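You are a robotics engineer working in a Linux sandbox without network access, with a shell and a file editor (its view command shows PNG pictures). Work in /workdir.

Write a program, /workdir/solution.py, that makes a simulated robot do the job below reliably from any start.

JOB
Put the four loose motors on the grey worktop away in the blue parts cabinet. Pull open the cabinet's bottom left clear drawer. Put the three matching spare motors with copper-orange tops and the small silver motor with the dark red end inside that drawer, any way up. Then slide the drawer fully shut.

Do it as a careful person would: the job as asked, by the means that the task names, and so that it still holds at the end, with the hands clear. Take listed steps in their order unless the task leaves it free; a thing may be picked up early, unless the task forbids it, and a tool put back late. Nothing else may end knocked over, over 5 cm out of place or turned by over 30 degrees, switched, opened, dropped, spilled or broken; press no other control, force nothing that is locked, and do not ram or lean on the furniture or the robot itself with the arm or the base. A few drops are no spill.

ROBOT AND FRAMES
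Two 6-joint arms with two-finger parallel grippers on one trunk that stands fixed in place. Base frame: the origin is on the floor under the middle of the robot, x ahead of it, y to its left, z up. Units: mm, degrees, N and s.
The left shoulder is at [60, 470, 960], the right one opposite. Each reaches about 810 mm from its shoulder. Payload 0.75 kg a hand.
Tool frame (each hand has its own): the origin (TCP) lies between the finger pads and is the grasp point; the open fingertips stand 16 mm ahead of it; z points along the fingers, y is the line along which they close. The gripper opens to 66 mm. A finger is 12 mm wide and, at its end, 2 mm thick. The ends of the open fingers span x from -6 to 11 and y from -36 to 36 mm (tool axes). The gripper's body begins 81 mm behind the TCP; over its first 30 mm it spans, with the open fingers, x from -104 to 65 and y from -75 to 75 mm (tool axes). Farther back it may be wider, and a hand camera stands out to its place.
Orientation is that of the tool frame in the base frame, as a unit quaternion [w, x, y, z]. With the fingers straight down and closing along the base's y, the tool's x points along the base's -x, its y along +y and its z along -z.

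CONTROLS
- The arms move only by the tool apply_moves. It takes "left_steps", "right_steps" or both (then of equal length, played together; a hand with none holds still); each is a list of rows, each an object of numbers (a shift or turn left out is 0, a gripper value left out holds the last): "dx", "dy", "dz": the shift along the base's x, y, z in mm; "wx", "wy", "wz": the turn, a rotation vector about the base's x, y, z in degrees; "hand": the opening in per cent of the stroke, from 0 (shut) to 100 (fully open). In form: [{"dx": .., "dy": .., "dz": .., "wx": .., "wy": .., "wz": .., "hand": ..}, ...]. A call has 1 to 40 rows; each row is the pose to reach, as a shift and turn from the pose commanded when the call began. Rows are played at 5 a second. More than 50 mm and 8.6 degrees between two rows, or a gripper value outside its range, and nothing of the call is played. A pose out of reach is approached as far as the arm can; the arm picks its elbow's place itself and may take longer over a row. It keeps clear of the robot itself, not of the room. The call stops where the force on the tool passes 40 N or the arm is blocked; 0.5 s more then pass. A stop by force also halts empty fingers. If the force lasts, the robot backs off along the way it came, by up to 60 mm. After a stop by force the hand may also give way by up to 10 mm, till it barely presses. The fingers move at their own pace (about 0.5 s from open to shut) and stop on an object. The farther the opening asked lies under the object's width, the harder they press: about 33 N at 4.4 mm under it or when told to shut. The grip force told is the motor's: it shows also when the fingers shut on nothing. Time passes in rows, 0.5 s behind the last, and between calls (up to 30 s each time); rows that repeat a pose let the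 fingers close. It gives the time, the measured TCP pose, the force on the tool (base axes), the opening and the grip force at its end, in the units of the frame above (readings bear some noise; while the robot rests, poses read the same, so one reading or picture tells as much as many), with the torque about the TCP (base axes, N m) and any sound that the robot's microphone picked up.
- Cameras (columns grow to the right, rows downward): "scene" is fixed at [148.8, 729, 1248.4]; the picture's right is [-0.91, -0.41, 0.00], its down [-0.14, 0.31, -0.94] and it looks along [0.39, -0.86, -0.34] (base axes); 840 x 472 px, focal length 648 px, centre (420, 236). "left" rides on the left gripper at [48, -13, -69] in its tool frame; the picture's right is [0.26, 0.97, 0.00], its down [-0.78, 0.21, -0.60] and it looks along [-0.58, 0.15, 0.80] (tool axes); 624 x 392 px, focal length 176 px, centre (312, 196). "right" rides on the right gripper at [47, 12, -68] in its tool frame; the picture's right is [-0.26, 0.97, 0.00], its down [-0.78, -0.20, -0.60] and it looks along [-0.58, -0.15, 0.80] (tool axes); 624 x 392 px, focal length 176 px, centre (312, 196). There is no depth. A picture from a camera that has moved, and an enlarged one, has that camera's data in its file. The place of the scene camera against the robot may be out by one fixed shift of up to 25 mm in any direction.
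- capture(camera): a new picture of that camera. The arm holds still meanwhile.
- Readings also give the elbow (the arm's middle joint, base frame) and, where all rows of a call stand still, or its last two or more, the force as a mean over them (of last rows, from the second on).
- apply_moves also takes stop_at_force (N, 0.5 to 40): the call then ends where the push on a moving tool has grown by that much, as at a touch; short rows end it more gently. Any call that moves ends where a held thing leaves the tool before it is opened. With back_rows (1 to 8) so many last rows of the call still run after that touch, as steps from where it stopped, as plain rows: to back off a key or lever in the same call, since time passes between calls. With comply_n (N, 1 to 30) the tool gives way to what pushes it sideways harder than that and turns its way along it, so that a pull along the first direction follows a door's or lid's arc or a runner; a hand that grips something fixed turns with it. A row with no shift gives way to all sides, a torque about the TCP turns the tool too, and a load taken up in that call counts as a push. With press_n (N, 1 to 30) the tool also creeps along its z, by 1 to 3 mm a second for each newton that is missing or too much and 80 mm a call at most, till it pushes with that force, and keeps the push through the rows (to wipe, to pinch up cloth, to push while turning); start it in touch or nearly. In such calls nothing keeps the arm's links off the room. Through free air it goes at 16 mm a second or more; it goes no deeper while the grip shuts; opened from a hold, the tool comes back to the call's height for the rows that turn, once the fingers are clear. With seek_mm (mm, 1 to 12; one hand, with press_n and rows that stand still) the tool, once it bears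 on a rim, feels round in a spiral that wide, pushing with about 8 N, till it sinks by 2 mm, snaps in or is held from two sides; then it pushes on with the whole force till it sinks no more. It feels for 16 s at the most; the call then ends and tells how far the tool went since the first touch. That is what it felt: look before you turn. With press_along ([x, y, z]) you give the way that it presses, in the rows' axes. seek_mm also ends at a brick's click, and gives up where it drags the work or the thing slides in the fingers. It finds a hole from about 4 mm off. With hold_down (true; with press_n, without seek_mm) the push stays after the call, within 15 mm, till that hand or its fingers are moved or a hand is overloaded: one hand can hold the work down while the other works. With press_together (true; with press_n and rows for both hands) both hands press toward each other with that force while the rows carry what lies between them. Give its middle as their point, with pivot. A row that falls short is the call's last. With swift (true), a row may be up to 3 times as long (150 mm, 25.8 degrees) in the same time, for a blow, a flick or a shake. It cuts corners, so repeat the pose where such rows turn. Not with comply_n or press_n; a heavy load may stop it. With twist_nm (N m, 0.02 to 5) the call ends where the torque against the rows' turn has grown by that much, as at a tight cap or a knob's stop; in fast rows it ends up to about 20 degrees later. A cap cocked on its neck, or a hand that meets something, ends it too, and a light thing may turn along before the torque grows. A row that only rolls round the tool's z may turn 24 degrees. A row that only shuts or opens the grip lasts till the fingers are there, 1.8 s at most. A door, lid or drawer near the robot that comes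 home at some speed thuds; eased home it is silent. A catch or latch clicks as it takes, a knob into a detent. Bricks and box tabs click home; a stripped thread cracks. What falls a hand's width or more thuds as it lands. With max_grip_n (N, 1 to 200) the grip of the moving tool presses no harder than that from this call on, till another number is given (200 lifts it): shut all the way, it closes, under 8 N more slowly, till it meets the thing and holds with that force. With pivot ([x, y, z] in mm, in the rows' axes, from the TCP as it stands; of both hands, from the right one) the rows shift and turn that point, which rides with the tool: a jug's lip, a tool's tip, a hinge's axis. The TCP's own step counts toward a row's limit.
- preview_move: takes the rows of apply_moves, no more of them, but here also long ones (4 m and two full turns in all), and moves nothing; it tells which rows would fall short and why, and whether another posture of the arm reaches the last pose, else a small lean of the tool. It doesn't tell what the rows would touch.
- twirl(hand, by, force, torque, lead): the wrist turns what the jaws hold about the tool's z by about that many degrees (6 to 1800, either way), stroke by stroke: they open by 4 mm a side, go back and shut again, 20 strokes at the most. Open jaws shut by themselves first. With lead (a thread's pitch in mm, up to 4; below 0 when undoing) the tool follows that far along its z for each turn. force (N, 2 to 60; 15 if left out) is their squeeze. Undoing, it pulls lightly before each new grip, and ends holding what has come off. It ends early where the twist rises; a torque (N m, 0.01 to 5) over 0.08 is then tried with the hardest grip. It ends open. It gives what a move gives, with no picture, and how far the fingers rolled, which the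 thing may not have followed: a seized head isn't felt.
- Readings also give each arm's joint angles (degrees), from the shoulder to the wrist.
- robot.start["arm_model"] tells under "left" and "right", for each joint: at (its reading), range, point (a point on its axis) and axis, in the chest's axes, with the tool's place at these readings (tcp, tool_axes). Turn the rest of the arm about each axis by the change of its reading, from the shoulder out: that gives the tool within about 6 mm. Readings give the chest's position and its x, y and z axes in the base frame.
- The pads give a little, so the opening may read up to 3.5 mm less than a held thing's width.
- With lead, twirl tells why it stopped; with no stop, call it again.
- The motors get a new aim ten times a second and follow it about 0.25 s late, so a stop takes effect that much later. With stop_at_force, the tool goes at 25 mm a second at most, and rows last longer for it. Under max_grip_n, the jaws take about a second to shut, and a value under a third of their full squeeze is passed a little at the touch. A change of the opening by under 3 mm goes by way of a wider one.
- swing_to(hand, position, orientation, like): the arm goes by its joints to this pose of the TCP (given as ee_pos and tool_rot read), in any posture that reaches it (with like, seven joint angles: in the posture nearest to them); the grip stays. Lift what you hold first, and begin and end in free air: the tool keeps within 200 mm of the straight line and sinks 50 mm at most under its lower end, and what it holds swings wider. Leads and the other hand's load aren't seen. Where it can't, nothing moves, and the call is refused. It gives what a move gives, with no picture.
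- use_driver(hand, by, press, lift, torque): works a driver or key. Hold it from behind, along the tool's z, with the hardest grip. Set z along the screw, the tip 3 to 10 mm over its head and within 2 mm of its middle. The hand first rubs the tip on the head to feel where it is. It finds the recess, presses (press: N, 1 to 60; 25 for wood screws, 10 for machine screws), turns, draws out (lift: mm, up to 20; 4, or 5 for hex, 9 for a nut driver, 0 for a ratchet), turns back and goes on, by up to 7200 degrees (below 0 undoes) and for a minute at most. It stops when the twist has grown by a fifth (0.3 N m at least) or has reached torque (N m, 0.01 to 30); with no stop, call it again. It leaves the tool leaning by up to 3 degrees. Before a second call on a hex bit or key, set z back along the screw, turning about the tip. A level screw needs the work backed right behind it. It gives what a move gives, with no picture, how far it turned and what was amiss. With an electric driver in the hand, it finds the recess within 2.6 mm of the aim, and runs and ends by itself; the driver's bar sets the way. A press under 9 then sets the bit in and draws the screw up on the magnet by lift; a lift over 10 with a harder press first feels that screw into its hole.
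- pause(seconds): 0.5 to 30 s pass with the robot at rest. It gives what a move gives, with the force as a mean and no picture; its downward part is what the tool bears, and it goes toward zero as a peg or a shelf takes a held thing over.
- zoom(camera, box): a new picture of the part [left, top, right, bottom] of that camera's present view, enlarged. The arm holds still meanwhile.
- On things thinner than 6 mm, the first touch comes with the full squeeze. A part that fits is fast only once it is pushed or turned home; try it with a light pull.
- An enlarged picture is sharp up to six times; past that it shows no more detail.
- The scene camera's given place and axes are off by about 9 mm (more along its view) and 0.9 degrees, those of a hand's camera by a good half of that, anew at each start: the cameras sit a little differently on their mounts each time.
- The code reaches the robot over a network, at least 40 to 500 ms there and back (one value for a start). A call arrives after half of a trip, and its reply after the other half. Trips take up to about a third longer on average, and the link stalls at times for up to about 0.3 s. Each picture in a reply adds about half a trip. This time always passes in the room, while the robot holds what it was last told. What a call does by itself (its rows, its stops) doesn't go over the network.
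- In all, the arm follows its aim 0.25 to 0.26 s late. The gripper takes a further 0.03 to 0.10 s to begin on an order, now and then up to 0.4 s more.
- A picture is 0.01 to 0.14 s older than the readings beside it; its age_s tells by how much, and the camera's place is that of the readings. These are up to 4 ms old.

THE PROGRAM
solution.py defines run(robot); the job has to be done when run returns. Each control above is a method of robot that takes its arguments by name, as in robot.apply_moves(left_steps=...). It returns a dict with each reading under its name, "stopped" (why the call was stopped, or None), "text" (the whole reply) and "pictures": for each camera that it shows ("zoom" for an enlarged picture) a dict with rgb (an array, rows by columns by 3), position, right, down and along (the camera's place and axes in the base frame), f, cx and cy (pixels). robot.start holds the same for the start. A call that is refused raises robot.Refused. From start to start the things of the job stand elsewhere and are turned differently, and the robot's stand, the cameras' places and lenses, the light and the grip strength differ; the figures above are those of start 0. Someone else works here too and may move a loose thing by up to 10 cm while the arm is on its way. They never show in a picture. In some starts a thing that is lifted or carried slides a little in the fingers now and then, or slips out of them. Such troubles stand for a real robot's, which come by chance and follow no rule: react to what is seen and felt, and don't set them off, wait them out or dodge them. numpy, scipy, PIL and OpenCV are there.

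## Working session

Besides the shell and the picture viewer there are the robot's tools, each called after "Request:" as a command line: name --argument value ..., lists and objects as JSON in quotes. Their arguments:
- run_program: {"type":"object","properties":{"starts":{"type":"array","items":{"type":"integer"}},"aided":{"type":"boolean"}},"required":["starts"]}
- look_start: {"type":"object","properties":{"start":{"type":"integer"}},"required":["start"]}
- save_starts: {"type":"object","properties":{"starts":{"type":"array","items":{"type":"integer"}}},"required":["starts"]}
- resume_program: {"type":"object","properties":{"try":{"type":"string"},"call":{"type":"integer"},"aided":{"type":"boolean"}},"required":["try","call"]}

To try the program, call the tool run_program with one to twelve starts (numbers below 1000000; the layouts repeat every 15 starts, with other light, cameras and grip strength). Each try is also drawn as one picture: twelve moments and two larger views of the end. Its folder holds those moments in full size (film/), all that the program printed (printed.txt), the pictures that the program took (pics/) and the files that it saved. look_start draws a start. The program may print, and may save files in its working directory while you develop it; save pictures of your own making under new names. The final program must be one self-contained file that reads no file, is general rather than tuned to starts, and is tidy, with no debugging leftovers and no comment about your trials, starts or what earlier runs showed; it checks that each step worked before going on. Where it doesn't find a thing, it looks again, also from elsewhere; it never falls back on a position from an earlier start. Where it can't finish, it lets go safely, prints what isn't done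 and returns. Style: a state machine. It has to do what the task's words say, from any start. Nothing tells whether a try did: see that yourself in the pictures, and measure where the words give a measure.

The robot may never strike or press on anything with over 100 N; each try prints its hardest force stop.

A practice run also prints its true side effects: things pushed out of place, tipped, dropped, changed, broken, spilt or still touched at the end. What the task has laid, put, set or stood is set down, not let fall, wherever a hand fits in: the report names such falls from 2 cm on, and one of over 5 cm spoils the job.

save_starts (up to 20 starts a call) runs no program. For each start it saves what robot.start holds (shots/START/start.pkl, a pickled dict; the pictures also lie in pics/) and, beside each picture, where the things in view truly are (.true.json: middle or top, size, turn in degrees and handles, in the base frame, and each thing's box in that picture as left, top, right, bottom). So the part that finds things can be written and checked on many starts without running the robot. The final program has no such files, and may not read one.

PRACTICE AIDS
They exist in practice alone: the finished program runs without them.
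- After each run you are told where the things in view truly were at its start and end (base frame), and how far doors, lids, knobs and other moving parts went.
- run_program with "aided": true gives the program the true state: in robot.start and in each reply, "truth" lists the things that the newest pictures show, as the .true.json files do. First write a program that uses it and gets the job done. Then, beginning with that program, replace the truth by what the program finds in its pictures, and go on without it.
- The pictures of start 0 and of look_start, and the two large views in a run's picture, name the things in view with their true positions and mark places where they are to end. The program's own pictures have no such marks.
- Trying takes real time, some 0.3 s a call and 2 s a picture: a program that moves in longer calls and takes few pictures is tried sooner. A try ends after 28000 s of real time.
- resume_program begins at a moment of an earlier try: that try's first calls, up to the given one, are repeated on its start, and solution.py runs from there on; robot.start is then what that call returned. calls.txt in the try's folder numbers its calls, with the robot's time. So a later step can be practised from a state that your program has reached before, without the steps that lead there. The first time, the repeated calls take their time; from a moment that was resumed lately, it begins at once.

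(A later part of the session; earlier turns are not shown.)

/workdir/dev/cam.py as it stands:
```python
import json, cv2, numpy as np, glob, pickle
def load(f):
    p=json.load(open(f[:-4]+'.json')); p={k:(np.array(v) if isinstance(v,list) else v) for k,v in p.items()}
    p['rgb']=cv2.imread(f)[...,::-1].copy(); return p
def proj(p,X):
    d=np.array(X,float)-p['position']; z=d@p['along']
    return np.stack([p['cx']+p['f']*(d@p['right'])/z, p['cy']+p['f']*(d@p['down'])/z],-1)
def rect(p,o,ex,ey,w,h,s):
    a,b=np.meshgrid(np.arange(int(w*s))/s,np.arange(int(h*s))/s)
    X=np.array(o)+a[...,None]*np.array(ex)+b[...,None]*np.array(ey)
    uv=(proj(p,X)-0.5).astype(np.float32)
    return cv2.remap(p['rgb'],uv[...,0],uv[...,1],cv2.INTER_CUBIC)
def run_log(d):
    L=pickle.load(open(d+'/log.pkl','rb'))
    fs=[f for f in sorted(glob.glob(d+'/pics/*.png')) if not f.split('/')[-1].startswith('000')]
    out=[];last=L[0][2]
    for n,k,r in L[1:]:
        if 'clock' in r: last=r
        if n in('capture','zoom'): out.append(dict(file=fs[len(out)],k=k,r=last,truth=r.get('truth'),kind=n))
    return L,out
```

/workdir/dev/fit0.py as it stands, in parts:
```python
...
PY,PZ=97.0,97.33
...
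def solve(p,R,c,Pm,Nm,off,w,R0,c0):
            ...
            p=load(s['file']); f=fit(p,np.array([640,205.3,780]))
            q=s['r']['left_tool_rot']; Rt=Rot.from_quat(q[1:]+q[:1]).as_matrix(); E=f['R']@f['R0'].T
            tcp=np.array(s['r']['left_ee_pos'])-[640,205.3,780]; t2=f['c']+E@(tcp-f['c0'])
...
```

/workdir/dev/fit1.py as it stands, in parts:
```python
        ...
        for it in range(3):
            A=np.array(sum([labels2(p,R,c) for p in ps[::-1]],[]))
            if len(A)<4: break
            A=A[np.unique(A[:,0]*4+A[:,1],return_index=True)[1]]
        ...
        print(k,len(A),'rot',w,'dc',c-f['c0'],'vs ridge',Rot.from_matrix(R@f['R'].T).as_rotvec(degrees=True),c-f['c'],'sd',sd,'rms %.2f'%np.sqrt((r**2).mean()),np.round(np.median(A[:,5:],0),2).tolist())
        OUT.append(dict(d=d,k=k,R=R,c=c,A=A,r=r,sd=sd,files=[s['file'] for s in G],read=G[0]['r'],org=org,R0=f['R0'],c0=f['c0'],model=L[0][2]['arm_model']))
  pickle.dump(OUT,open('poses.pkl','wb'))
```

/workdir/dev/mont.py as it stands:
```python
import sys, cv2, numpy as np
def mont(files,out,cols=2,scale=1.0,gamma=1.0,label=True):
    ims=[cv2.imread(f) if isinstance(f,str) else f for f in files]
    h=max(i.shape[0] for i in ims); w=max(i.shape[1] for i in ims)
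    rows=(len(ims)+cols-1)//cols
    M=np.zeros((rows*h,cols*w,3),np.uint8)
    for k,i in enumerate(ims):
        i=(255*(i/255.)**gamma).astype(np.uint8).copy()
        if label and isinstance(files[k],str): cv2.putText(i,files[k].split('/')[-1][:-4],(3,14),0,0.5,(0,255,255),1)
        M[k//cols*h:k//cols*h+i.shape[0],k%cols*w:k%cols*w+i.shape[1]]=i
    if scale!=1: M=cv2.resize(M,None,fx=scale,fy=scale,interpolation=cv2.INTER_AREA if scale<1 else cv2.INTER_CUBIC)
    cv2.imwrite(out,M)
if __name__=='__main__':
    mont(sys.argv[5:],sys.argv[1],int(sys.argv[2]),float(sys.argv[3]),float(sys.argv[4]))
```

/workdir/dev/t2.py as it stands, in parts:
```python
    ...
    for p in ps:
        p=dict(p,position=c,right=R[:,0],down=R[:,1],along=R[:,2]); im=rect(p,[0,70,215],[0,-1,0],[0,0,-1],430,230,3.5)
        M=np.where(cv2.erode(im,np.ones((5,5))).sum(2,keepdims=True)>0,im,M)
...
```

View /workdir/dev/m.png

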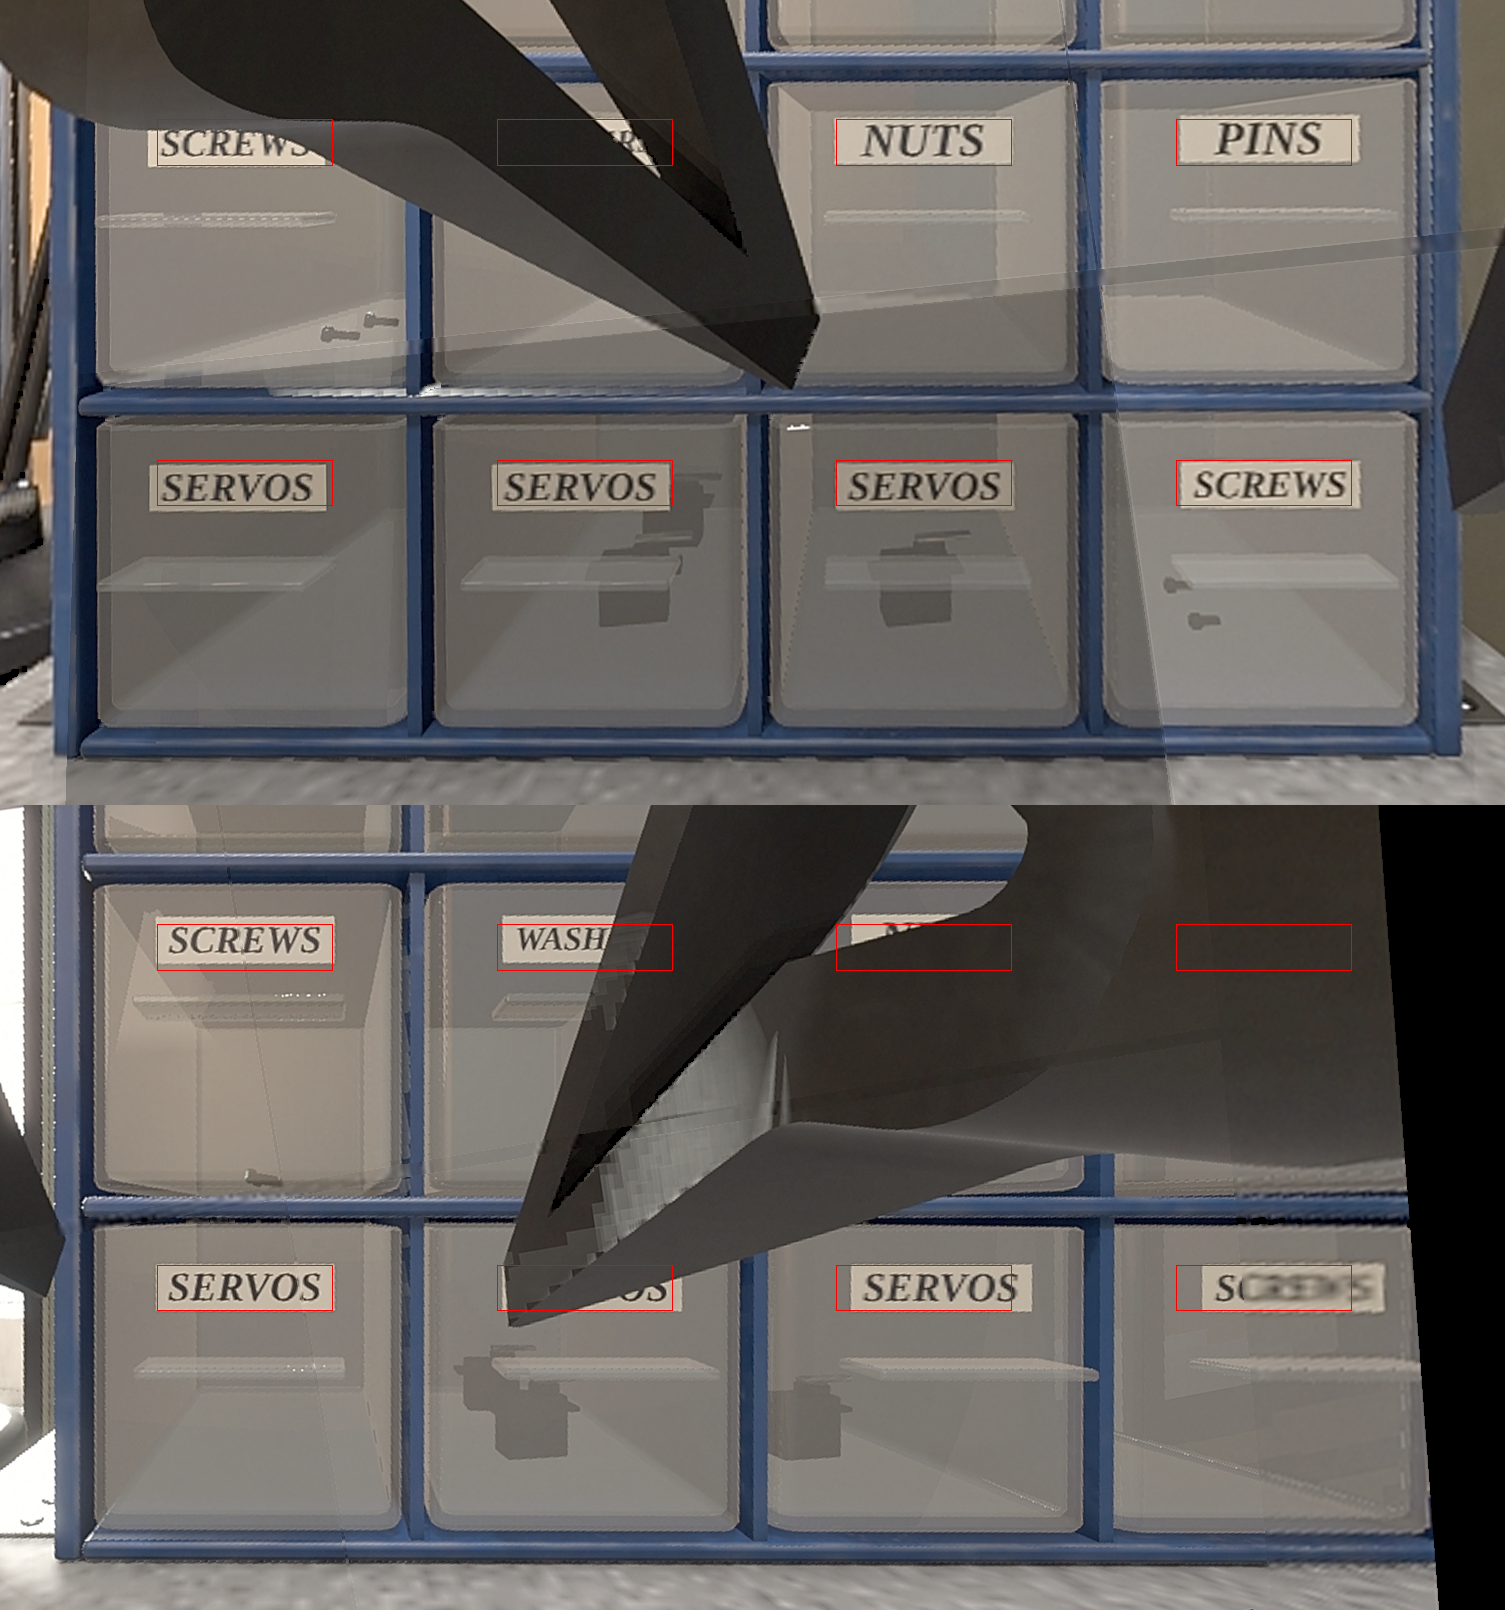

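```bash
cd /workdir/dev; sed -i 's/f=fit(ps\[0\],org); R,c=f\[.R.\],f\[.c.\]$/f=fit(ps[0],org,False); R,c=f["R"],f["c"]+[4.2,0,0]/; s/labels2(p,R,c) for/labels2(p,R,c,[3.5,2.5,2.5][it]) for/; s/if len(A)<4/if len(A)<3/' fit1.py; python3 fit1.py ../runs/004_start3 ../runs/004_start13 ../runs/004_start5 | cut -c1-150
```

```text
0 4 rot [-4.5  0.3 -1.4] dc [-19.2 -10.9   5.4] vs ridge [-0.2  0.3 -0.4] [6.8 1.8 2.6] sd [0.2 0.5 0.5 2.2 3.8 3.3] rms 0.01 [0.12, 0.1]
1 few 2
2 6 rot [-4.4 -1.5  1.4] dc [-9.8 -9.3  5.7] vs ridge [-0.   0.2 -0.1] [ 5.8  1.3 -0.2] sd [0.1 0.3 0.3 1.  1.4 1.9] rms 0.03 [0.09, 0.1]
3 few 1
4 6 rot [-4.7 -0.2 -0.3] dc [-14.3  -9.8   6.6] vs ridge [ 0.  -0.1  0.1] [ 4.5 -0.9 -1.9] sd [0.1 0.3 0.3 0.4 1.3 1.2] rms 0.02 [0.05, 0.08]
5 4 rot [-4.5 -0.2  0.1] dc [-10.6  -5.7  10.6] vs ridge [ 0.1  0.7 -0.7] [4.7 4.  1.5] sd [0.1 1.  0.9 0.9 3.8 4.2] rms 0.07 [0.08, 0.06]
6 3 rot [-4.1 -1.9  1.7] dc [-8.7 -7.1  8. ] vs ridge [0.1 0.2 0.2] [ 3.6 -1.8  0.1] sd [0.2 1.3 0.3 2.8 1.8 4.9] rms 0.00 [0.06, 0.09]
7 few 0
8 3 rot [-4.  -2.1  2.8] dc [ -9.9 -16.    5.7] vs ridge [-0.1 -0.   0.1] [ 5.7  0.3 -2.2] sd [0.2 0.7 1.2 2.6 7.5 4.5] rms 0.01 [-0.09, 0.1]
9 4 rot [-4.7 -0.6  0.5] dc [-12.3  -9.8   9.1] vs ridge [-0.1 -0.1 -0.6] [ 6.   4.8 -1.8] sd [0.3 0.5 0.8 1.7 4.2 3.5] rms 0.07 [0.08, 0.12]
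10 5 rot [-4.1  1.5 -0.9] dc [-18.8  -9.6   2. ] vs ridge [-0.1 -0.  -0.6] [ 6.1  3.8 -1.3] sd [0.1 0.3 0.2 0.8 1.2 1.4] rms 0.02 [0.09, 0.13]
11 4 rot [-4.1  1.3 -1. ] dc [-18.3  -9.4   2.6] vs ridge [ 0.1 -0.5 -0.5] [ 5.8  2.2 -3.1] sd [0.1 0.2 0.4 0.9 1.7 0.9] rms 0.09 [-0.07, 0.08]
12 4 rot [-4.3  1.  -1. ] dc [-18.4  -9.3   1.7] vs ridge [-0.1 -0.7 -0.4] [ 5.4  2.1 -4.2] sd [0.1 0.6 0.5 1.3 1.5 1.8] rms 0.09 [-0.03, 0.17]
13 3 rot [-4.1  1.6 -0.7] dc [-19.2  -9.4   2.6] vs ridge [-0.1 -0.6 -0.5] [ 5.6  3.  -4.3] sd [0.3 0.8 0.4 3.6 2.4 2.8] rms 0.01 [0.16, 0.12]
14 few 1
15 5 rot [-4.2 -2.3  1.2] dc [-9.  -8.6  5.8] vs ridge [-0.1 -0.  -0.5] [ 4.7  2.7 -2.2] sd [0.1 0.4 0.2 0.5 0.7 1.7] rms 0.13 [0.15, 0.08]
0 8 rot [ 1.9 -3.5 -3.1] dc [-3.6 -8.8  2.7] vs ridge [-0.   0.4 -0.4] [6.3 3.1 2.2] sd [0.1 0.2 0.2 0.9 1.6 1.7] rms 0.02 [0.15, 0.15]
1 5 rot [ 2.5 -3.  -2.1] dc [-1.7 -5.  -0.5] vs ridge [0.1 0.8 0.1] [ 7.4 -1.   3.6] sd [0.1 0.4 0.3 1.3 2.  2.5] rms 0.03 [0.12, 0.13]
2 7 rot [ 2.6 -2.9 -2.9] dc [-3.7 -5.7 -0.9] vs ridge [ 0.1  0.3 -0.1] [5.2 1.4 0.5] sd [0.1 0.3 0.2 0.5 0.9 1.5] rms 0.04 [0.14, 0.12]
3 few 2
4 9 rot [ 2.4 -3.1 -3.2] dc [-6.5 -8.5  0. ] vs ridge [0.2 0.1 0.2] [ 4.2 -1.7 -0.5] sd [0.  0.2 0.1 0.2 0.7 0.9] rms 0.07 [0.09, 0.11]
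5 3 rot [ 2.5 -2.3 -3.4] dc [-5.6 -7.8  0.7] vs ridge [-0.   0.2  0.1] [ 4.5  0.3 -1. ] sd [0.1 1.5 0.3 1.1 1.4 6.3] rms 0.00 [0.1, 0.09]
6 4 rot [ 2.6 -3.1 -2.7] dc [-4.2 -8.  -1.6] vs ridge [0.  0.1 0.1] [ 3.9 -1.3 -0.5] sd [0.1 0.4 0.2 0.7 1.  1.6] rms 0.08 [0.1, 0.12]
7 few 2
8 few 2
9 4 rot [ 2.7 -1.5 -4.5] dc [-4.4 -6.5  1.3] vs ridge [-0.  -0.  -0.2] [ 5.2  2.8 -0.8] sd [0.2 0.3 0.3 1.9 1.6 2.1] rms 0.05 [0.22, 0.16]
10 5 rot [ 2.2 -2.  -4.8] dc [ -5.4 -13.1   1. ] vs ridge [-0.1 -0.1 -0.5] [ 4.9  3.4 -1.4] sd [0.1 0.3 0.2 1.  1.  1.8] rms 0.15 [0.14, 0.11]
11 3 rot [ 2.5 -1.8 -4.8] dc [ -5.6 -13.2   0.9] vs ridge [ 0.  -0.4 -0.2] [ 4.7  1.8 -2.8] sd [0.2 0.5 0.3 1.4 0.8 2.7] rms 0.00 [0.2, 0.12]
12 3 rot [ 2.6 -1.5 -4.5] dc [ -6.3 -14.4   1.2] vs ridge [-0.2  0.1 -0.1] [ 4.1  1.  -1.4] sd [0.1 1.1 0.7 1.8 2.1 3. ] rms 0.00 [0.21, 0.12]
13 few 1
14 3 rot [ 3.  -2.5 -3.1] dc [-3.1 -8.  -0.7] vs ridge [-0.1  0.1 -0.2] [ 4.7  1.5 -1.1] sd [0.1 0.4 0.7 1.4 2.7 1.7] rms 0.00 [0.15, 0.06]
15 6 rot [ 2.9 -2.4 -3.2] dc [-3.8 -7.6 -0.7] vs ridge [-0.2 -0.  -0.5] [ 5.1  2.8 -2.1] sd [0.1 0.2 0.4 0.3 1.4 1.1] rms 0.02 [0.13, 0.1]
0 8 rot [-2.   0.8  1. ] dc [ 2.6 -0.3 -1.3] vs ridge [-0.1  0.2 -0.4] [5.3 3.6 0.1] sd [0.1 0.2 0.2 0.7 1.3 1.6] rms 0.05 [0.15, 0.16]
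1 4 rot [-2.   0.2  1.4] dc [ 2.6 -0.4 -2.7] vs ridge [ 0.1  0.5 -0. ] [7.5 0.1 1.8] sd [0.2 0.4 0.4 2.  2.1 2.6] rms 0.00 [0.17, 0.13]
2 9 rot [-2.1  0.2  1.6] dc [ 3.3 -0.7 -3. ] vs ridge [ 0.   0.2 -0. ] [ 5.3  0.7 -0.4] sd [0.1 0.2 0.2 0.6 0.8 0.9] rms 0.06 [0.13, 0.13]
3 few 1
4 5 rot [-2.1  0.6  1.3] dc [ 4.3  0.6 -1.4] vs ridge [ 0.1 -0.   0.2] [ 4.4 -1.3 -1.3] sd [0.1 0.2 0.3 0.5 1.5 1.2] rms 0.04 [0.14, 0.1]
5 4 rot [-2.   0.4  1.5] dc [ 3.9  1.  -1.7] vs ridge [0.2 0.5 0.1] [4.9 0.2 0.7] sd [0.2 0.7 0.7 0.8 3.  3.1] rms 0.18 [0.14, 0.11]
6 4 rot [-1.8  0.   1.7] dc [ 3.3  1.5 -2.7] vs ridge [-0. -0. -0.] [ 3.4 -0.  -0.9] sd [0.1 1.1 0.2 2.2 1.2 3.9] rms 0.01 [0.13, 0.15]
7 few 0
8 4 rot [-1.8 -0.2  2.1] dc [ 2.5 -0.1 -3.2] vs ridge [-0.1 -0.3 -0.7] [ 7.4  6.2 -3.5] sd [0.1 0.7 0.7 1.6 4.  4.1] rms 0.01 [0.14, 0.12]
9 4 rot [-2.  -0.3  1.9] dc [ 4.4 -0.3 -2. ] vs ridge [-0.2 -0.5 -0.6] [ 6.1  4.3 -4.2] sd [0.3 0.5 0.7 1.7 3.8 3.4] rms 0.01 [0.1, 0.16]
10 3 rot [-1.8  0.5  1.8] dc [ 3.3  2.3 -1.5] vs ridge [-0.1  0.  -0.1] [ 4.5  1.3 -0.7] sd [0.2 0.8 1.1 2.7 5.  3.1] rms 0.00 [0.19, 0.19]
11 few 2
12 few 2
13 3 rot [-1.8  0.4  1.8] dc [ 3.   2.9 -2. ] vs ridge [-0.1 -0.6 -0.3] [ 5.2  2.1 -4.1] sd [0.2 0.6 0.9 2.5 4.  1.8] rms 0.01 [0.2, 0.14]
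14 3 rot [-2.  -0.2  1.5] dc [ 3.7  2.  -2.4] vs ridge [-0.1  0.5 -0.2] [5.5 1.8 0.6] sd [0.1 1.1 1.  1.2 3.7 4.3] rms 0.00 [0.1, 0.13]
15 3 rot [-2.1 -0.1  2. ] dc [ 2.4  0.3 -2.9] vs ridge [-0.2  0.1 -0.2] [ 3.5  2.5 -2.1] sd [0.1 0.7 0.6 1.8 1.9 2.5] rms 0.00 [0.32, 0.16]
```

```bash
cd /workdir/dev; cat > kin1.py <<'E'
from fit1 import *
np.set_printoptions(precision=2,suppress=True,linewidth=200)
O=pickle.load(open('poses.pkl','rb'))
J=[0,1,3,4,5,6]
def fk(m,q):
    Rc=np.eye(3); t=np.zeros(3); A=[];Pn=[]
    for i in J:
        a=Rc@np.array(m['axis'][i]); p=Rc@np.array(m['point'][i])+t; a/=np.linalg.norm(a)
        A.append(a);Pn.append(p+[0,0,960])
        E=Rot.from_rotvec(a*np.radians(q[i]-m['at'][i])).as_matrix(); Rc=E@Rc; t=E@(t-p)+p
    return np.array(A),np.array(Pn),Rc@np.array(m['tcp'])+t+[0,0,960],Rc@np.array(m['tool_axes']).T
def torques(A,Pn,tcp,Rt):
    C=[(Pn[1]*.35+Pn[2]*.65,.8,1),(Pn[2]*.4+Pn[4]*.6,.75,2),(tcp-115*Rt[:,2]-8*Rt[:,0],.9,4)]
    return np.array([sum(m*9.8e-3*A[i]@np.cross(c-Pn[i],[0,0,-1]) for c,m,l in C if i<=l or l==4) for i in range(6)])
def pose(o,x):
    R,c=o['R0'],o['c0']+o['org']
    c=c+R@x[9:12]; R=R@Rot.from_rotvec(x[6:9],degrees=True).as_matrix()
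    d=x[:6]+x[12:18]*o['tau']+x[18:24]*np.tanh(o['tau']/.05)
    for i in range(5,-1,-1):
        E=Rot.from_rotvec(o['Ax'][i]*d[i],degrees=True).as_matrix(); R=E@R; c=E@(c-o['Pn'][i])+o['Pn'][i]
    E=Rot.from_rotvec(x[27:30],degrees=True).as_matrix()
    return E@R,E@(c-o['org'])+x[24:27]
if __name__=='__main__':
  POS=[]
  for d in sorted({o['d'] for o in O}):
    G=[o for o in O if o['d']==d]
    for o in G:
        o['Ax'],o['Pn'],tcp,Rt=fk(o['model']['left'],o['read']['left_joint angles']); o['tau']=torques(o['Ax'],o['Pn'],tcp,Rt); o['e']=tcp-o['read']['left_ee_pos']
    print(d,'fk err',np.abs([o['e'] for o in G]).max(0),'tau',G[0]['tau'],G[-1]['tau'])
    for name,sd in [('offs',[3]*5+[2]+[.5]*3+[5]*3+[1e-4]*12+[1,1,.3]+[1e-4]*3),('offs+sag',[3]*5+[2]+[.5]*3+[5]*3+[1e-4,.3,.3,1,1,1e-4]+[1e-4]*6+[1,1,.3]+[1e-4]*3),('+backlash',[3]*5+[2]+[.5]*3+[5]*3+[1e-4,.3,.3,1,1,1e-4]+[1e-4,1e-4,1e-4,.5,.5,.5]+[1,1,.3]+[1e-4]*3),('+base',[3]*5+[2]+[.5]*3+[5]*3+[1e-4,.3,.3,1,1,1e-4]+[1e-4,1e-4,1e-4,.5,.5,.5]+[10]*3+[1]*3)]:
        sd=np.array(sd)
        def res(x,full=False):
            rr=[]
            for o in G:
                R,c=pose(o,x*sd); A=o['A']; C=np.c_[0*A[:,0],-PY*A[:,1],77+PZ*A[:,0]]; dd=A[:,2:5]@R.T
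                rr.append((c-dd*(c[0]/dd[:,0])[:,None]-C)[:,1:])
            return rr if full else np.r_[np.vstack(rr).ravel()/.5,x]
        s=least_squares(res,np.zeros(30),loss='soft_l1'); rr=res(s.x,True); x=s.x*sd
        print(' ',name,'rms %.2f'%np.sqrt((np.vstack(rr)**2).mean()),'off',x[:6],'cam',x[6:12],'sag',x[13:17],'bl',x[21:24],'base',x[24:])
    print('   ',[(o['k'],np.round(r.mean(0),1).tolist()) for o,r in zip(G,rr)])
    for o in G: o['Rk'],o['ck']=pose(o,x)
  pickle.dump(O,open('poses2.pkl','wb'))
E
python3 kin1.py
```

```text
../runs/004_start13 fk err [0.43 0.57 0.6 ] tau [0.   4.73 4.22 0.47 0.1  0.  ] [0.   7.63 4.05 0.19 0.33 0.  ]
  offs rms 0.27 off [ 1.21  0.35 -0.19 -4.18 -0.01 -0.18] cam [ 0.3  -0.39 -0.15 -2.65  0.61 -3.41] sag [ 0.  0.  0. -0.] bl [ 0. -0. -0.] base [-0.33 -3.07  0.16  0.   -0.    0.  ]
  offs+sag rms 0.22 off [ 1.21  0.53 -0.74 -4.16 -0.06 -0.17] cam [ 0.32 -0.35 -0.12 -2.39  0.69 -3.91] sag [-0.01  0.12 -0.32 -0.21] bl [-0. -0.  0.] base [-0.28 -2.88  0.11  0.   -0.    0.  ]
  +backlash rms 0.17 off [ 1.25  0.19 -0.42 -4.07 -0.08 -0.21] cam [ 0.26 -0.3  -0.11 -2.52  0.52 -3.55] sag [ 0.    0.1  -0.25  0.34] bl [-0.06 -0.15  0.07] base [ 0.43 -3.23 -0.    0.   -0.    0.  ]
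  +base rms 0.11 off [ 1.32 -0.13 -0.04 -4.03 -0.09 -0.16] cam [ 0.31 -0.33 -0.13 -2.2   0.64 -3.43] sag [ 0.02  0.04 -0.32  0.33] bl [-0.06 -0.13  0.03] base [ 1.47 -2.87 -0.97  0.13 -0.16  0.08]
    [(0, [0.1, -0.0]), (1, [-0.1, 0.1]), (2, [0.0, -0.1]), (4, [-0.1, 0.0]), (5, [0.0, 0.1]), (6, [0.0, 0.0]), (9, [0.0, -0.0]), (10, [-0.0, -0.0]), (11, [-0.0, 0.0]), (12, [-0.0, -0.1]), (14, [0.1, 0.1]), (15, [0.1, -0.0])]
../runs/004_start3 fk err [0.38 0.69 0.82] tau [ 0.    4.77  4.2   0.47  0.1  -0.  ] [0.   7.63 4.05 0.18 0.33 0.  ]
  offs rms 0.33 off [-0.04  0.27 -0.39  0.08 -3.31  2.47] cam [-0.21 -0.22 -0.51  0.48  3.35 -2.58] sag [-0. -0.  0. -0.] bl [ 0. -0.  0.] base [-13.9   -0.98   0.19   0.    -0.     0.  ]
  offs+sag rms 0.27 off [ 0.03  0.52 -0.76 -0.03 -3.3   2.74] cam [-0.04 -0.23 -0.39  1.09  4.1  -3.58] sag [-0.01  0.07 -0.38 -0.5 ] bl [-0. -0.  0.] base [-13.29  -0.56   0.15   0.    -0.     0.  ]
  +backlash rms 0.22 off [ 0.1   0.19 -0.37 -0.05 -3.3   2.82] cam [-0.04 -0.2  -0.29  0.87  4.05 -3.48] sag [ 0.    0.03 -0.34  0.17] bl [ 0.05 -0.2   0.24] base [-12.32  -0.55   0.05   0.    -0.     0.  ]
  +base rms 0.19 off [ 0.22  0.7  -0.5  -0.01 -3.35  2.78] cam [-0.07 -0.25 -0.35  1.26  2.85 -2.85] sag [-0.01  0.04 -0.08  0.04] bl [-0.01 -0.13  0.17] base [-11.84   0.42   5.47  -0.16  -0.28   0.29]
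    [(0, [0.0, -0.1]), (2, [0.1, -0.1]), (4, [-0.0, 0.2]), (5, [-0.2, -0.2]), (6, [-0.1, 0.1]), (8, [0.1, -0.1]), (9, [0.1, 0.2]), (10, [-0.1, 0.3]), (11, [0.3, -0.2]), (12, [0.0, -0.1]), (13, [-0.1, -0.1]), (15, [-0.1, -0.0])]
../runs/004_start5 fk err [0.4  0.44 0.53] tau [0.   3.79 4.26 0.44 0.13 0.  ] [0.   7.07 4.   0.16 0.36 0.  ]
  offs rms 0.23 off [-0.37 -0.08 -0.06  1.3  -0.56  0.99] cam [-0.43 -0.1  -0.12  1.64 -1.97  4.93] sag [ 0. -0.  0.  0.] bl [ 0.  0. -0.] base [-1.26  1.42 -0.05 -0.   -0.   -0.  ]
  offs+sag rms 0.22 off [-0.36 -0.14  0.05  1.29 -0.55  0.99] cam [-0.42 -0.11 -0.12  1.59 -1.81  4.97] sag [ 0.01 -0.02  0.12  0.04] bl [ 0.  0. -0.] base [-1.13  1.39 -0.03 -0.   -0.   -0.  ]
  +backlash rms 0.22 off [-0.37 -0.07  0.01  1.25 -0.55  1.  ] cam [-0.44 -0.12 -0.13  1.57 -1.66  4.96] sag [ 0.   -0.02  0.14 -0.02] bl [ 0.04  0.03 -0.2 ] base [-1.32  1.42 -0.02 -0.   -0.   -0.  ]
  +base rms 0.21 off [-0.41  0.03 -0.18  1.18 -0.53  0.99] cam [-0.41 -0.11 -0.12  1.35 -1.63  4.78] sag [-0.   -0.01  0.11 -0.08] bl [ 0.09  0.05 -0.2 ] base [-2.03  1.7  -0.82  0.01  0.03 -0.05]
    [(0, [-0.0, 0.1]), (1, [-0.1, -0.4]), (2, [0.1, 0.2]), (4, [-0.1, -0.4]), (5, [0.0, 0.2]), (6, [0.1, 0.0]), (8, [-0.5, -0.1]), (9, [-0.0, -0.1]), (10, [0.0, -0.1]), (13, [0.1, 0.1]), (14, [-0.0, 0.0]), (15, [0.0, 0.4])]
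```

```bash
cd /workdir/dev
cat > t3.py <<'E'
from cam import *
from mont import mont
ims=[];ims2=[]
for d in ('3','13','5'):
    L,S=run_log('../runs/004_start'+d)
    ims+=[s['file'] for s in S if s['k']['tag'][0]=='f' and s['kind']=='zoom']
    print([ (s['r']['left_width']) for s in S if s['k']['tag'][0]=='f' and s['kind']=='zoom'])
    if d=='13': ims2=[s['file'] for s in S if s['k']['tag']=='g']
mont(ims,'m.png',3,0.8,0.6); mont(ims2,'m2.png',3,.75,0.5)
E
python3 t3.py
```

```text
[66.1, 28.1, 0.0]
[66.1, 28.1, 0.0]
[65.9, 28.1, 0.0]
```

View /workdir/dev/m.png

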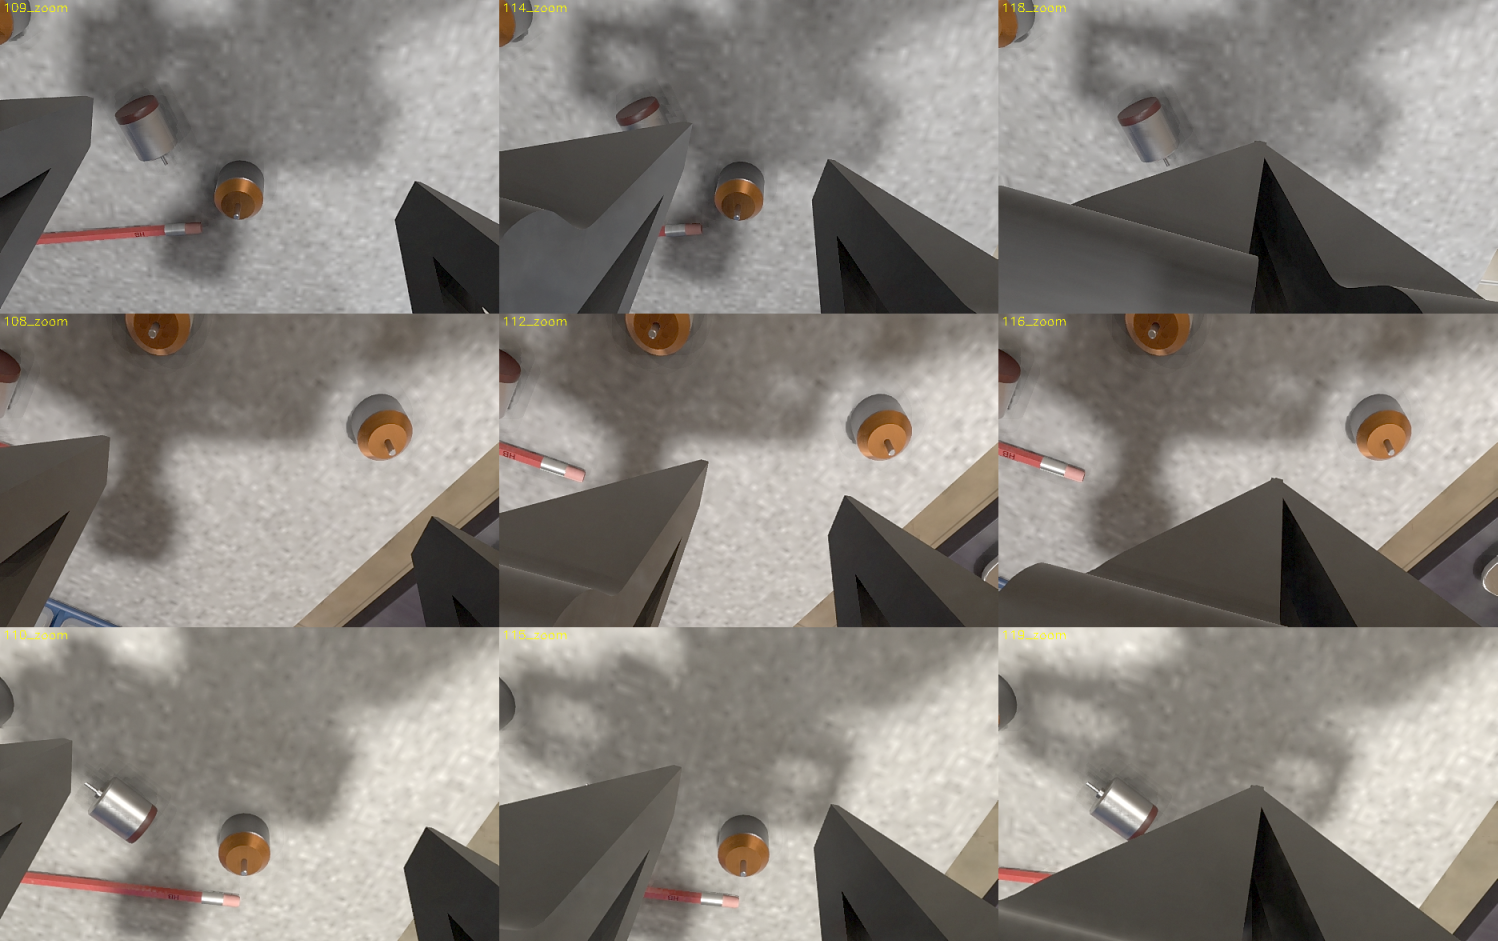

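View /workdir/dev/m2.png

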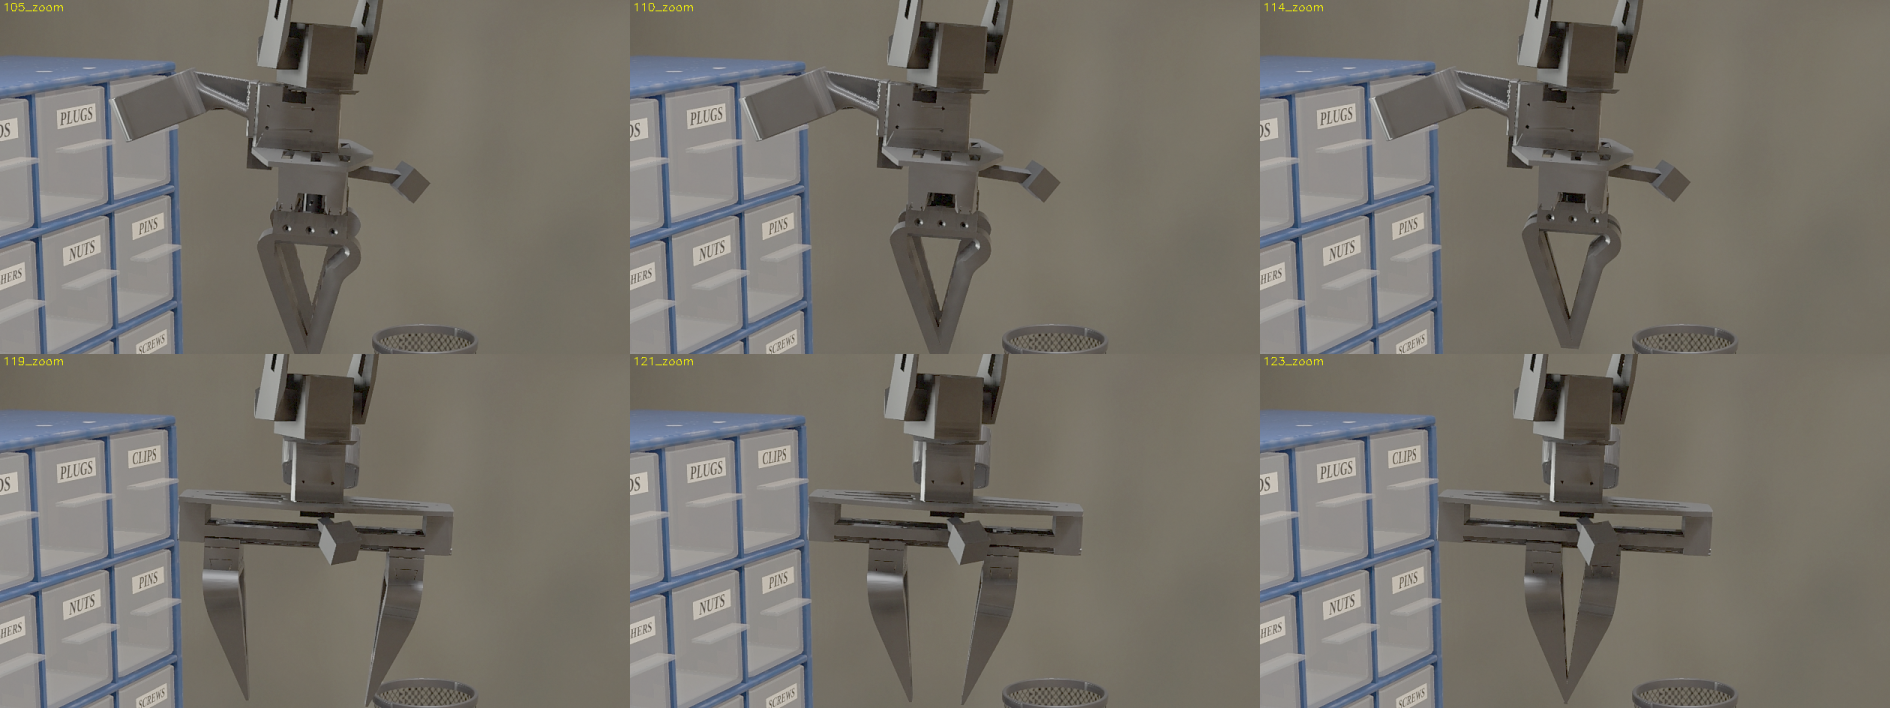

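```bash
cd /workdir/dev; cat > t4.py <<'E'
from kin1 import *
L,S=run_log('../runs/004_start13'); org=np.array([640,205,780.])
x=np.zeros(30); x[:6]=[1.21,0.35,-0.19,-4.18,-0.01,-0.18]; x[24:27]=[-0.33,-3.07,0.16]
G=[s for s in S if s['k']['tag']=='g']; ims=[]
for s,ax in((G[2],0),(G[4],1)):
    q=s['r']['left_tool_rot']; Rt=Rot.from_quat(q[1:]+q[:1]).as_matrix()
    o=dict(R0=Rt,c0=np.array(s['r']['left_ee_pos'])-org,org=org); o['Ax'],o['Pn'],tcp,_=fk(L[0][2]['arm_model']['left'],s['r']['left_joint angles']); o['tau']=np.zeros(6)
    R,c=pose(o,x); c=c+org; p=load(s['file']); k=4.5
    im=rect(p,c-R[:,ax]*(130 if ax==0 else 90)-R[:,2]*175,R[:,ax],R[:,2],210 if ax==0 else 180,205,k); im=(255*(im/255.)**.5).astype(np.uint8)
    a0=-130 if ax==0 else -90
    ov=im.copy()
    for a in range(a0,90,10): cv2.line(ov,(int((a-a0)*k),0),(int((a-a0)*k),2000),(255,255,0)); cv2.putText(im,str(a),(int((a-a0)*k)+2,12),0,.4,(255,255,0))
    for a in range(-170,30,10): cv2.line(ov,(0,int((a+175)*k)),(2000,int((a+175)*k)),(255,255,0)); cv2.putText(im,str(a),(2,int((a+175)*k)-2),0,.4,(255,255,0))
    ims.append(cv2.addWeighted(im,.8,ov,.2,0)); print(R.T@(p['position']-c))
cv2.imwrite('m.png',np.hstack(ims)[...,::-1])
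E
python3 t4.py
```

```text
[  18.47  732.18 -170.9 ]
[ 731.54  -19.46 -174.23]
```

View /workdir/dev/m.png

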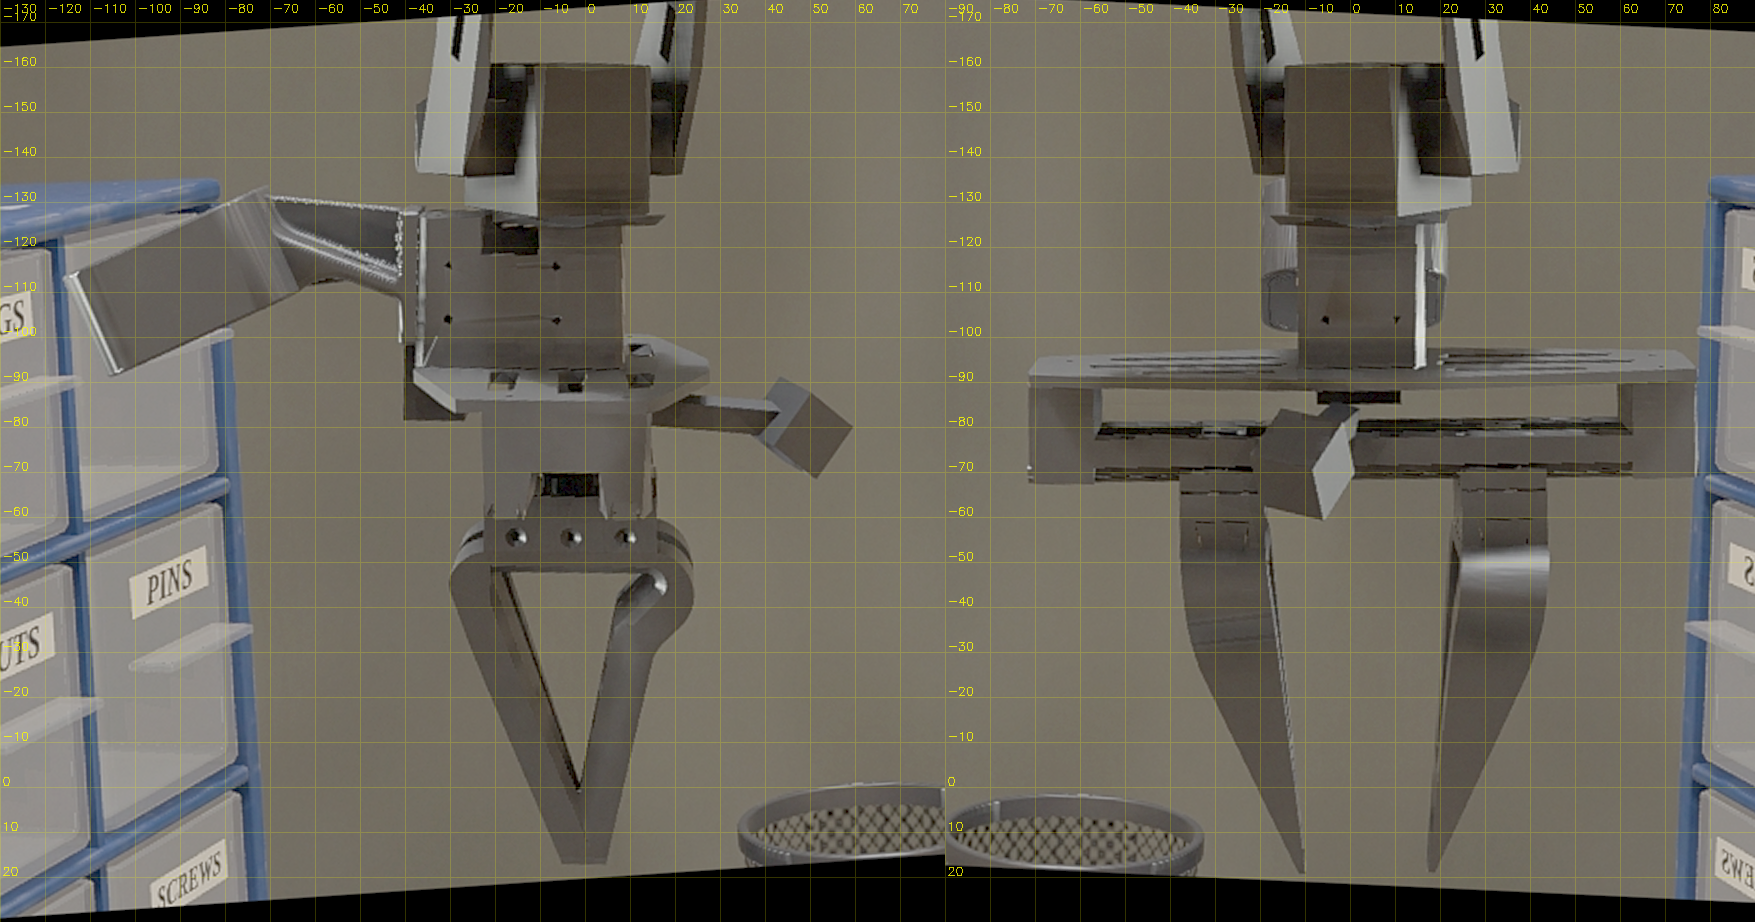

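```bash
cd /workdir/dev
cat > fr.py <<'E'
from kin1 import *
def ik(m,p,R,q):
    q=np.array(q,float)
    for _ in range(20):
        A,Pn,t,Rt=fk(m,q); e=np.r_[p-t,Rot.from_matrix(R@Rt.T).as_rotvec()*200]
        Jm=np.c_[np.cross(A,t-Pn),A*200].T; q[J]+=np.degrees(np.linalg.solve(Jm,e))
    return q
for d in sys.argv[1:]:
    L=pickle.load(open(d+'/log.pkl','rb')); m=L[0][2]['arm_model']['left']; qp=np.array(L[0][2]['left_joint angles'])
    print(d)
    for n,k,r in L:
        if n=='apply_moves' and 'left_steps' in k:
            q=np.array(r['left_joint angles']); qc=ik(m,*k['cmd']['left'],q)
            print(k['tag'],'move',np.round((qc-qp)[J]).tolist(),'err',(q-qc)[J]); qp=qc
E
python3 fr.py ../runs/004_start3 ../runs/004_start13 | cut -c1-120
```

```text
../runs/004_start3
p0 move [15.0, -7.0, 33.0, -59.0, -52.0, 33.0] err [-0.23 -0.14  0.08  0.56 -0.17 -0.81]
p1 move [-13.0, 17.0, -29.0, 47.0, 21.0, -48.0] err [-0.08 -0.79  1.3   0.16 -0.64 -0.14]
p2 move [-2.0, 6.0, 6.0, -5.0, -22.0, -1.0] err [-0.2  -1.11  0.42  1.3   0.1  -1.04]
p3 move [5.0, 13.0, -11.0, 3.0, -9.0, -10.0] err [-0.3  -0.53  1.27  0.99 -0.02 -0.76]
p4 move [1.0, 4.0, -4.0, -27.0, 1.0, 37.0] err [-0.27 -0.63  1.76 -0.07 -1.06  0.26]
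p5 move [-7.0, -3.0, 6.0, 15.0, -0.0, -16.0] err [-0.14  1.55  0.94  0.45 -0.91 -0.18]
p6 move [-2.0, 3.0, -13.0, 12.0, 17.0, 28.0] err [ 0.24 -0.76  1.81 -0.82 -0.74  0.42]
p7 move [1.0, -15.0, 24.0, -3.0, -9.0, -66.0] err [-0.4   1.34  0.5   1.24 -0.13 -0.97]
p8 move [-4.0, -14.0, 24.0, -1.0, -4.0, 38.0] err [ 0.2   0.71  0.59  0.12 -0.03 -0.56]
p9 move [-8.0, -2.0, 8.0, -23.0, -26.0, 6.0] err [-0.26  0.66  0.3   2.92 -0.02 -3.06]
p10 move [10.0, 17.0, -10.0, -50.0, 20.0, 70.0] err [-0.21 -0.92  1.62 -1.19 -0.77  1.01]
p11 move [-6.0, 9.0, -10.0, -2.0, -4.0, -3.0] err [-0.16 -0.88  1.64 -1.48 -0.37  1.54]
p12 move [-3.0, 7.0, -8.0, -0.0, -2.0, -2.0] err [-0.07 -0.87  1.84 -1.62 -0.42  1.74]
p13 move [6.0, -10.0, 14.0, -2.0, 5.0, 7.0] err [-0.27  1.47  0.52 -1.48 -0.78  0.82]
p14 move [-6.0, -6.0, -22.0, 70.0, 16.0, -73.0] err [-0.05  1.15  1.73 -0.16 -1.15  0.09]
p15 move [1.0, 4.0, 0.0, 3.0, -7.0, -9.0] err [-0.33 -0.84  1.1   0.5  -0.14 -0.5 ]
g move [5.0, -1.0, -12.0, 20.0, 38.0, -10.0] err [-0.14  0.01  1.14 -0.02 -0.57 -0.01]
g move [0.0, -0.0, 0.0, -0.0, -0.0, 0.0] err [-0.14  0.01  1.04  0.18 -0.37 -0.01]
g move [0.0, 0.0, -0.0, -0.0, 0.0, 0.0] err [-0.14  0.01  0.94  0.38 -0.37 -0.01]
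g move [0.0, 0.0, -0.0, -0.0, -0.0, -90.0] err [-0.36  0.21 -0.56  0.85  1.54 -0.44]
g move [-0.0, 0.0, -0.0, -0.0, 0.0, -0.0] err [-0.36  0.31 -0.46  0.85  1.34 -0.44]
g move [0.0, 0.0, 0.0, 0.0, -0.0, -0.0] err [-0.36  0.31 -0.56  0.85  1.44 -0.44]
../runs/004_start13
p0 move [27.0, -3.0, 28.0, -59.0, -51.0, 44.0] err [-0.15 -0.63 -0.1   0.02 -0.01 -0.39]
p1 move [-13.0, 17.0, -29.0, 47.0, 21.0, -48.0] err [ 0.22 -0.69  1.02  0.05 -0.67  0.15]
p2 move [-2.0, 6.0, 6.0, -5.0, -22.0, -1.0] err [-0.11 -0.81  0.43  0.78 -0.13 -0.65]
p3 move [5.0, 13.0, -11.0, 3.0, -9.0, -10.0] err [-0.21 -0.72  1.56  0.38 -0.35 -0.37]
p4 move [1.0, 4.0, -4.0, -27.0, 1.0, 37.0] err [-0.18 -0.63  1.67  0.01 -1.18 -0.03]
p5 move [-7.0, -3.0, 6.0, 15.0, -0.0, -16.0] err [-0.05  1.75  0.74  0.24 -0.84 -0.08]
p6 move [-2.0, 3.0, -13.0, 12.0, 17.0, 28.0] err [ 0.34 -0.76  1.73 -0.63 -0.87  0.52]
p7 move [1.0, -15.0, 24.0, -3.0, -9.0, -65.0] err [-0.41  1.55  0.6   1.13 -0.36 -0.78]
p8 move [-4.0, -14.0, 24.0, -1.0, -4.0, 38.0] err [ 0.1   1.12  0.2   0.11  0.13 -0.37]
p9 move [-8.0, -2.0, 8.0, -23.0, -26.0, 6.0] err [-0.48  0.98  0.3   2.36 -0.36 -2.62]
p10 move [10.0, 17.0, -10.0, -50.0, 20.0, 70.0] err [-0.33 -0.9   1.53 -1.36 -0.89  0.75]
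p11 move [-6.0, 9.0, -10.0, -2.0, -4.0, -3.0] err [-0.08 -0.67  1.45 -1.55 -0.39  1.38]
p12 move [-3.0, 7.0, -8.0, -0.0, -2.0, -2.0] err [-0.09 -0.56  1.54 -1.89 -0.44  1.58]
p13 move [6.0, -10.0, 14.0, -2.0, 5.0, 7.0] err [-0.39  1.68  0.53 -1.55 -0.69  0.86]
p14 move [-6.0, -6.0, -22.0, 70.0, 16.0, -73.0] err [ 0.14  1.35  1.55 -0.58 -0.98  0.49]
p15 move [1.0, 4.0, 0.0, 3.0, -7.0, -9.0] err [-0.33 -0.83  1.11  0.19 -0.47 -0.  ]
g move [4.0, -1.0, -12.0, 20.0, 38.0, 25.0] err [ 0.07 -0.29  1.05 -0.35 -0.48 -0.02]
g move [-0.0, 0.0, 0.0, 0.0, -0.0, 0.0] err [ 0.07 -0.29  0.95 -0.35 -0.48 -0.02]
g move [-0.0, 0.0, -0.0, 0.0, 0.0, -0.0] err [ 0.07 -0.19  0.85 -0.35 -0.38 -0.02]
g move [0.0, 0.0, -0.0, -0.0, 0.0, -90.0] err [-0.26 -0.2   0.55  0.92  0.1   0.05]
g move [0.0, 0.0, 0.0, 0.0, -0.0, 0.0] err [-0.26 -0.2   0.55  0.92  0.1  -0.35]
g move [-0.0, -0.0, 0.0, -0.0, -0.0, -0.0] err [-0.36 -0.2   0.55  0.92  0.1  -0.45]
```

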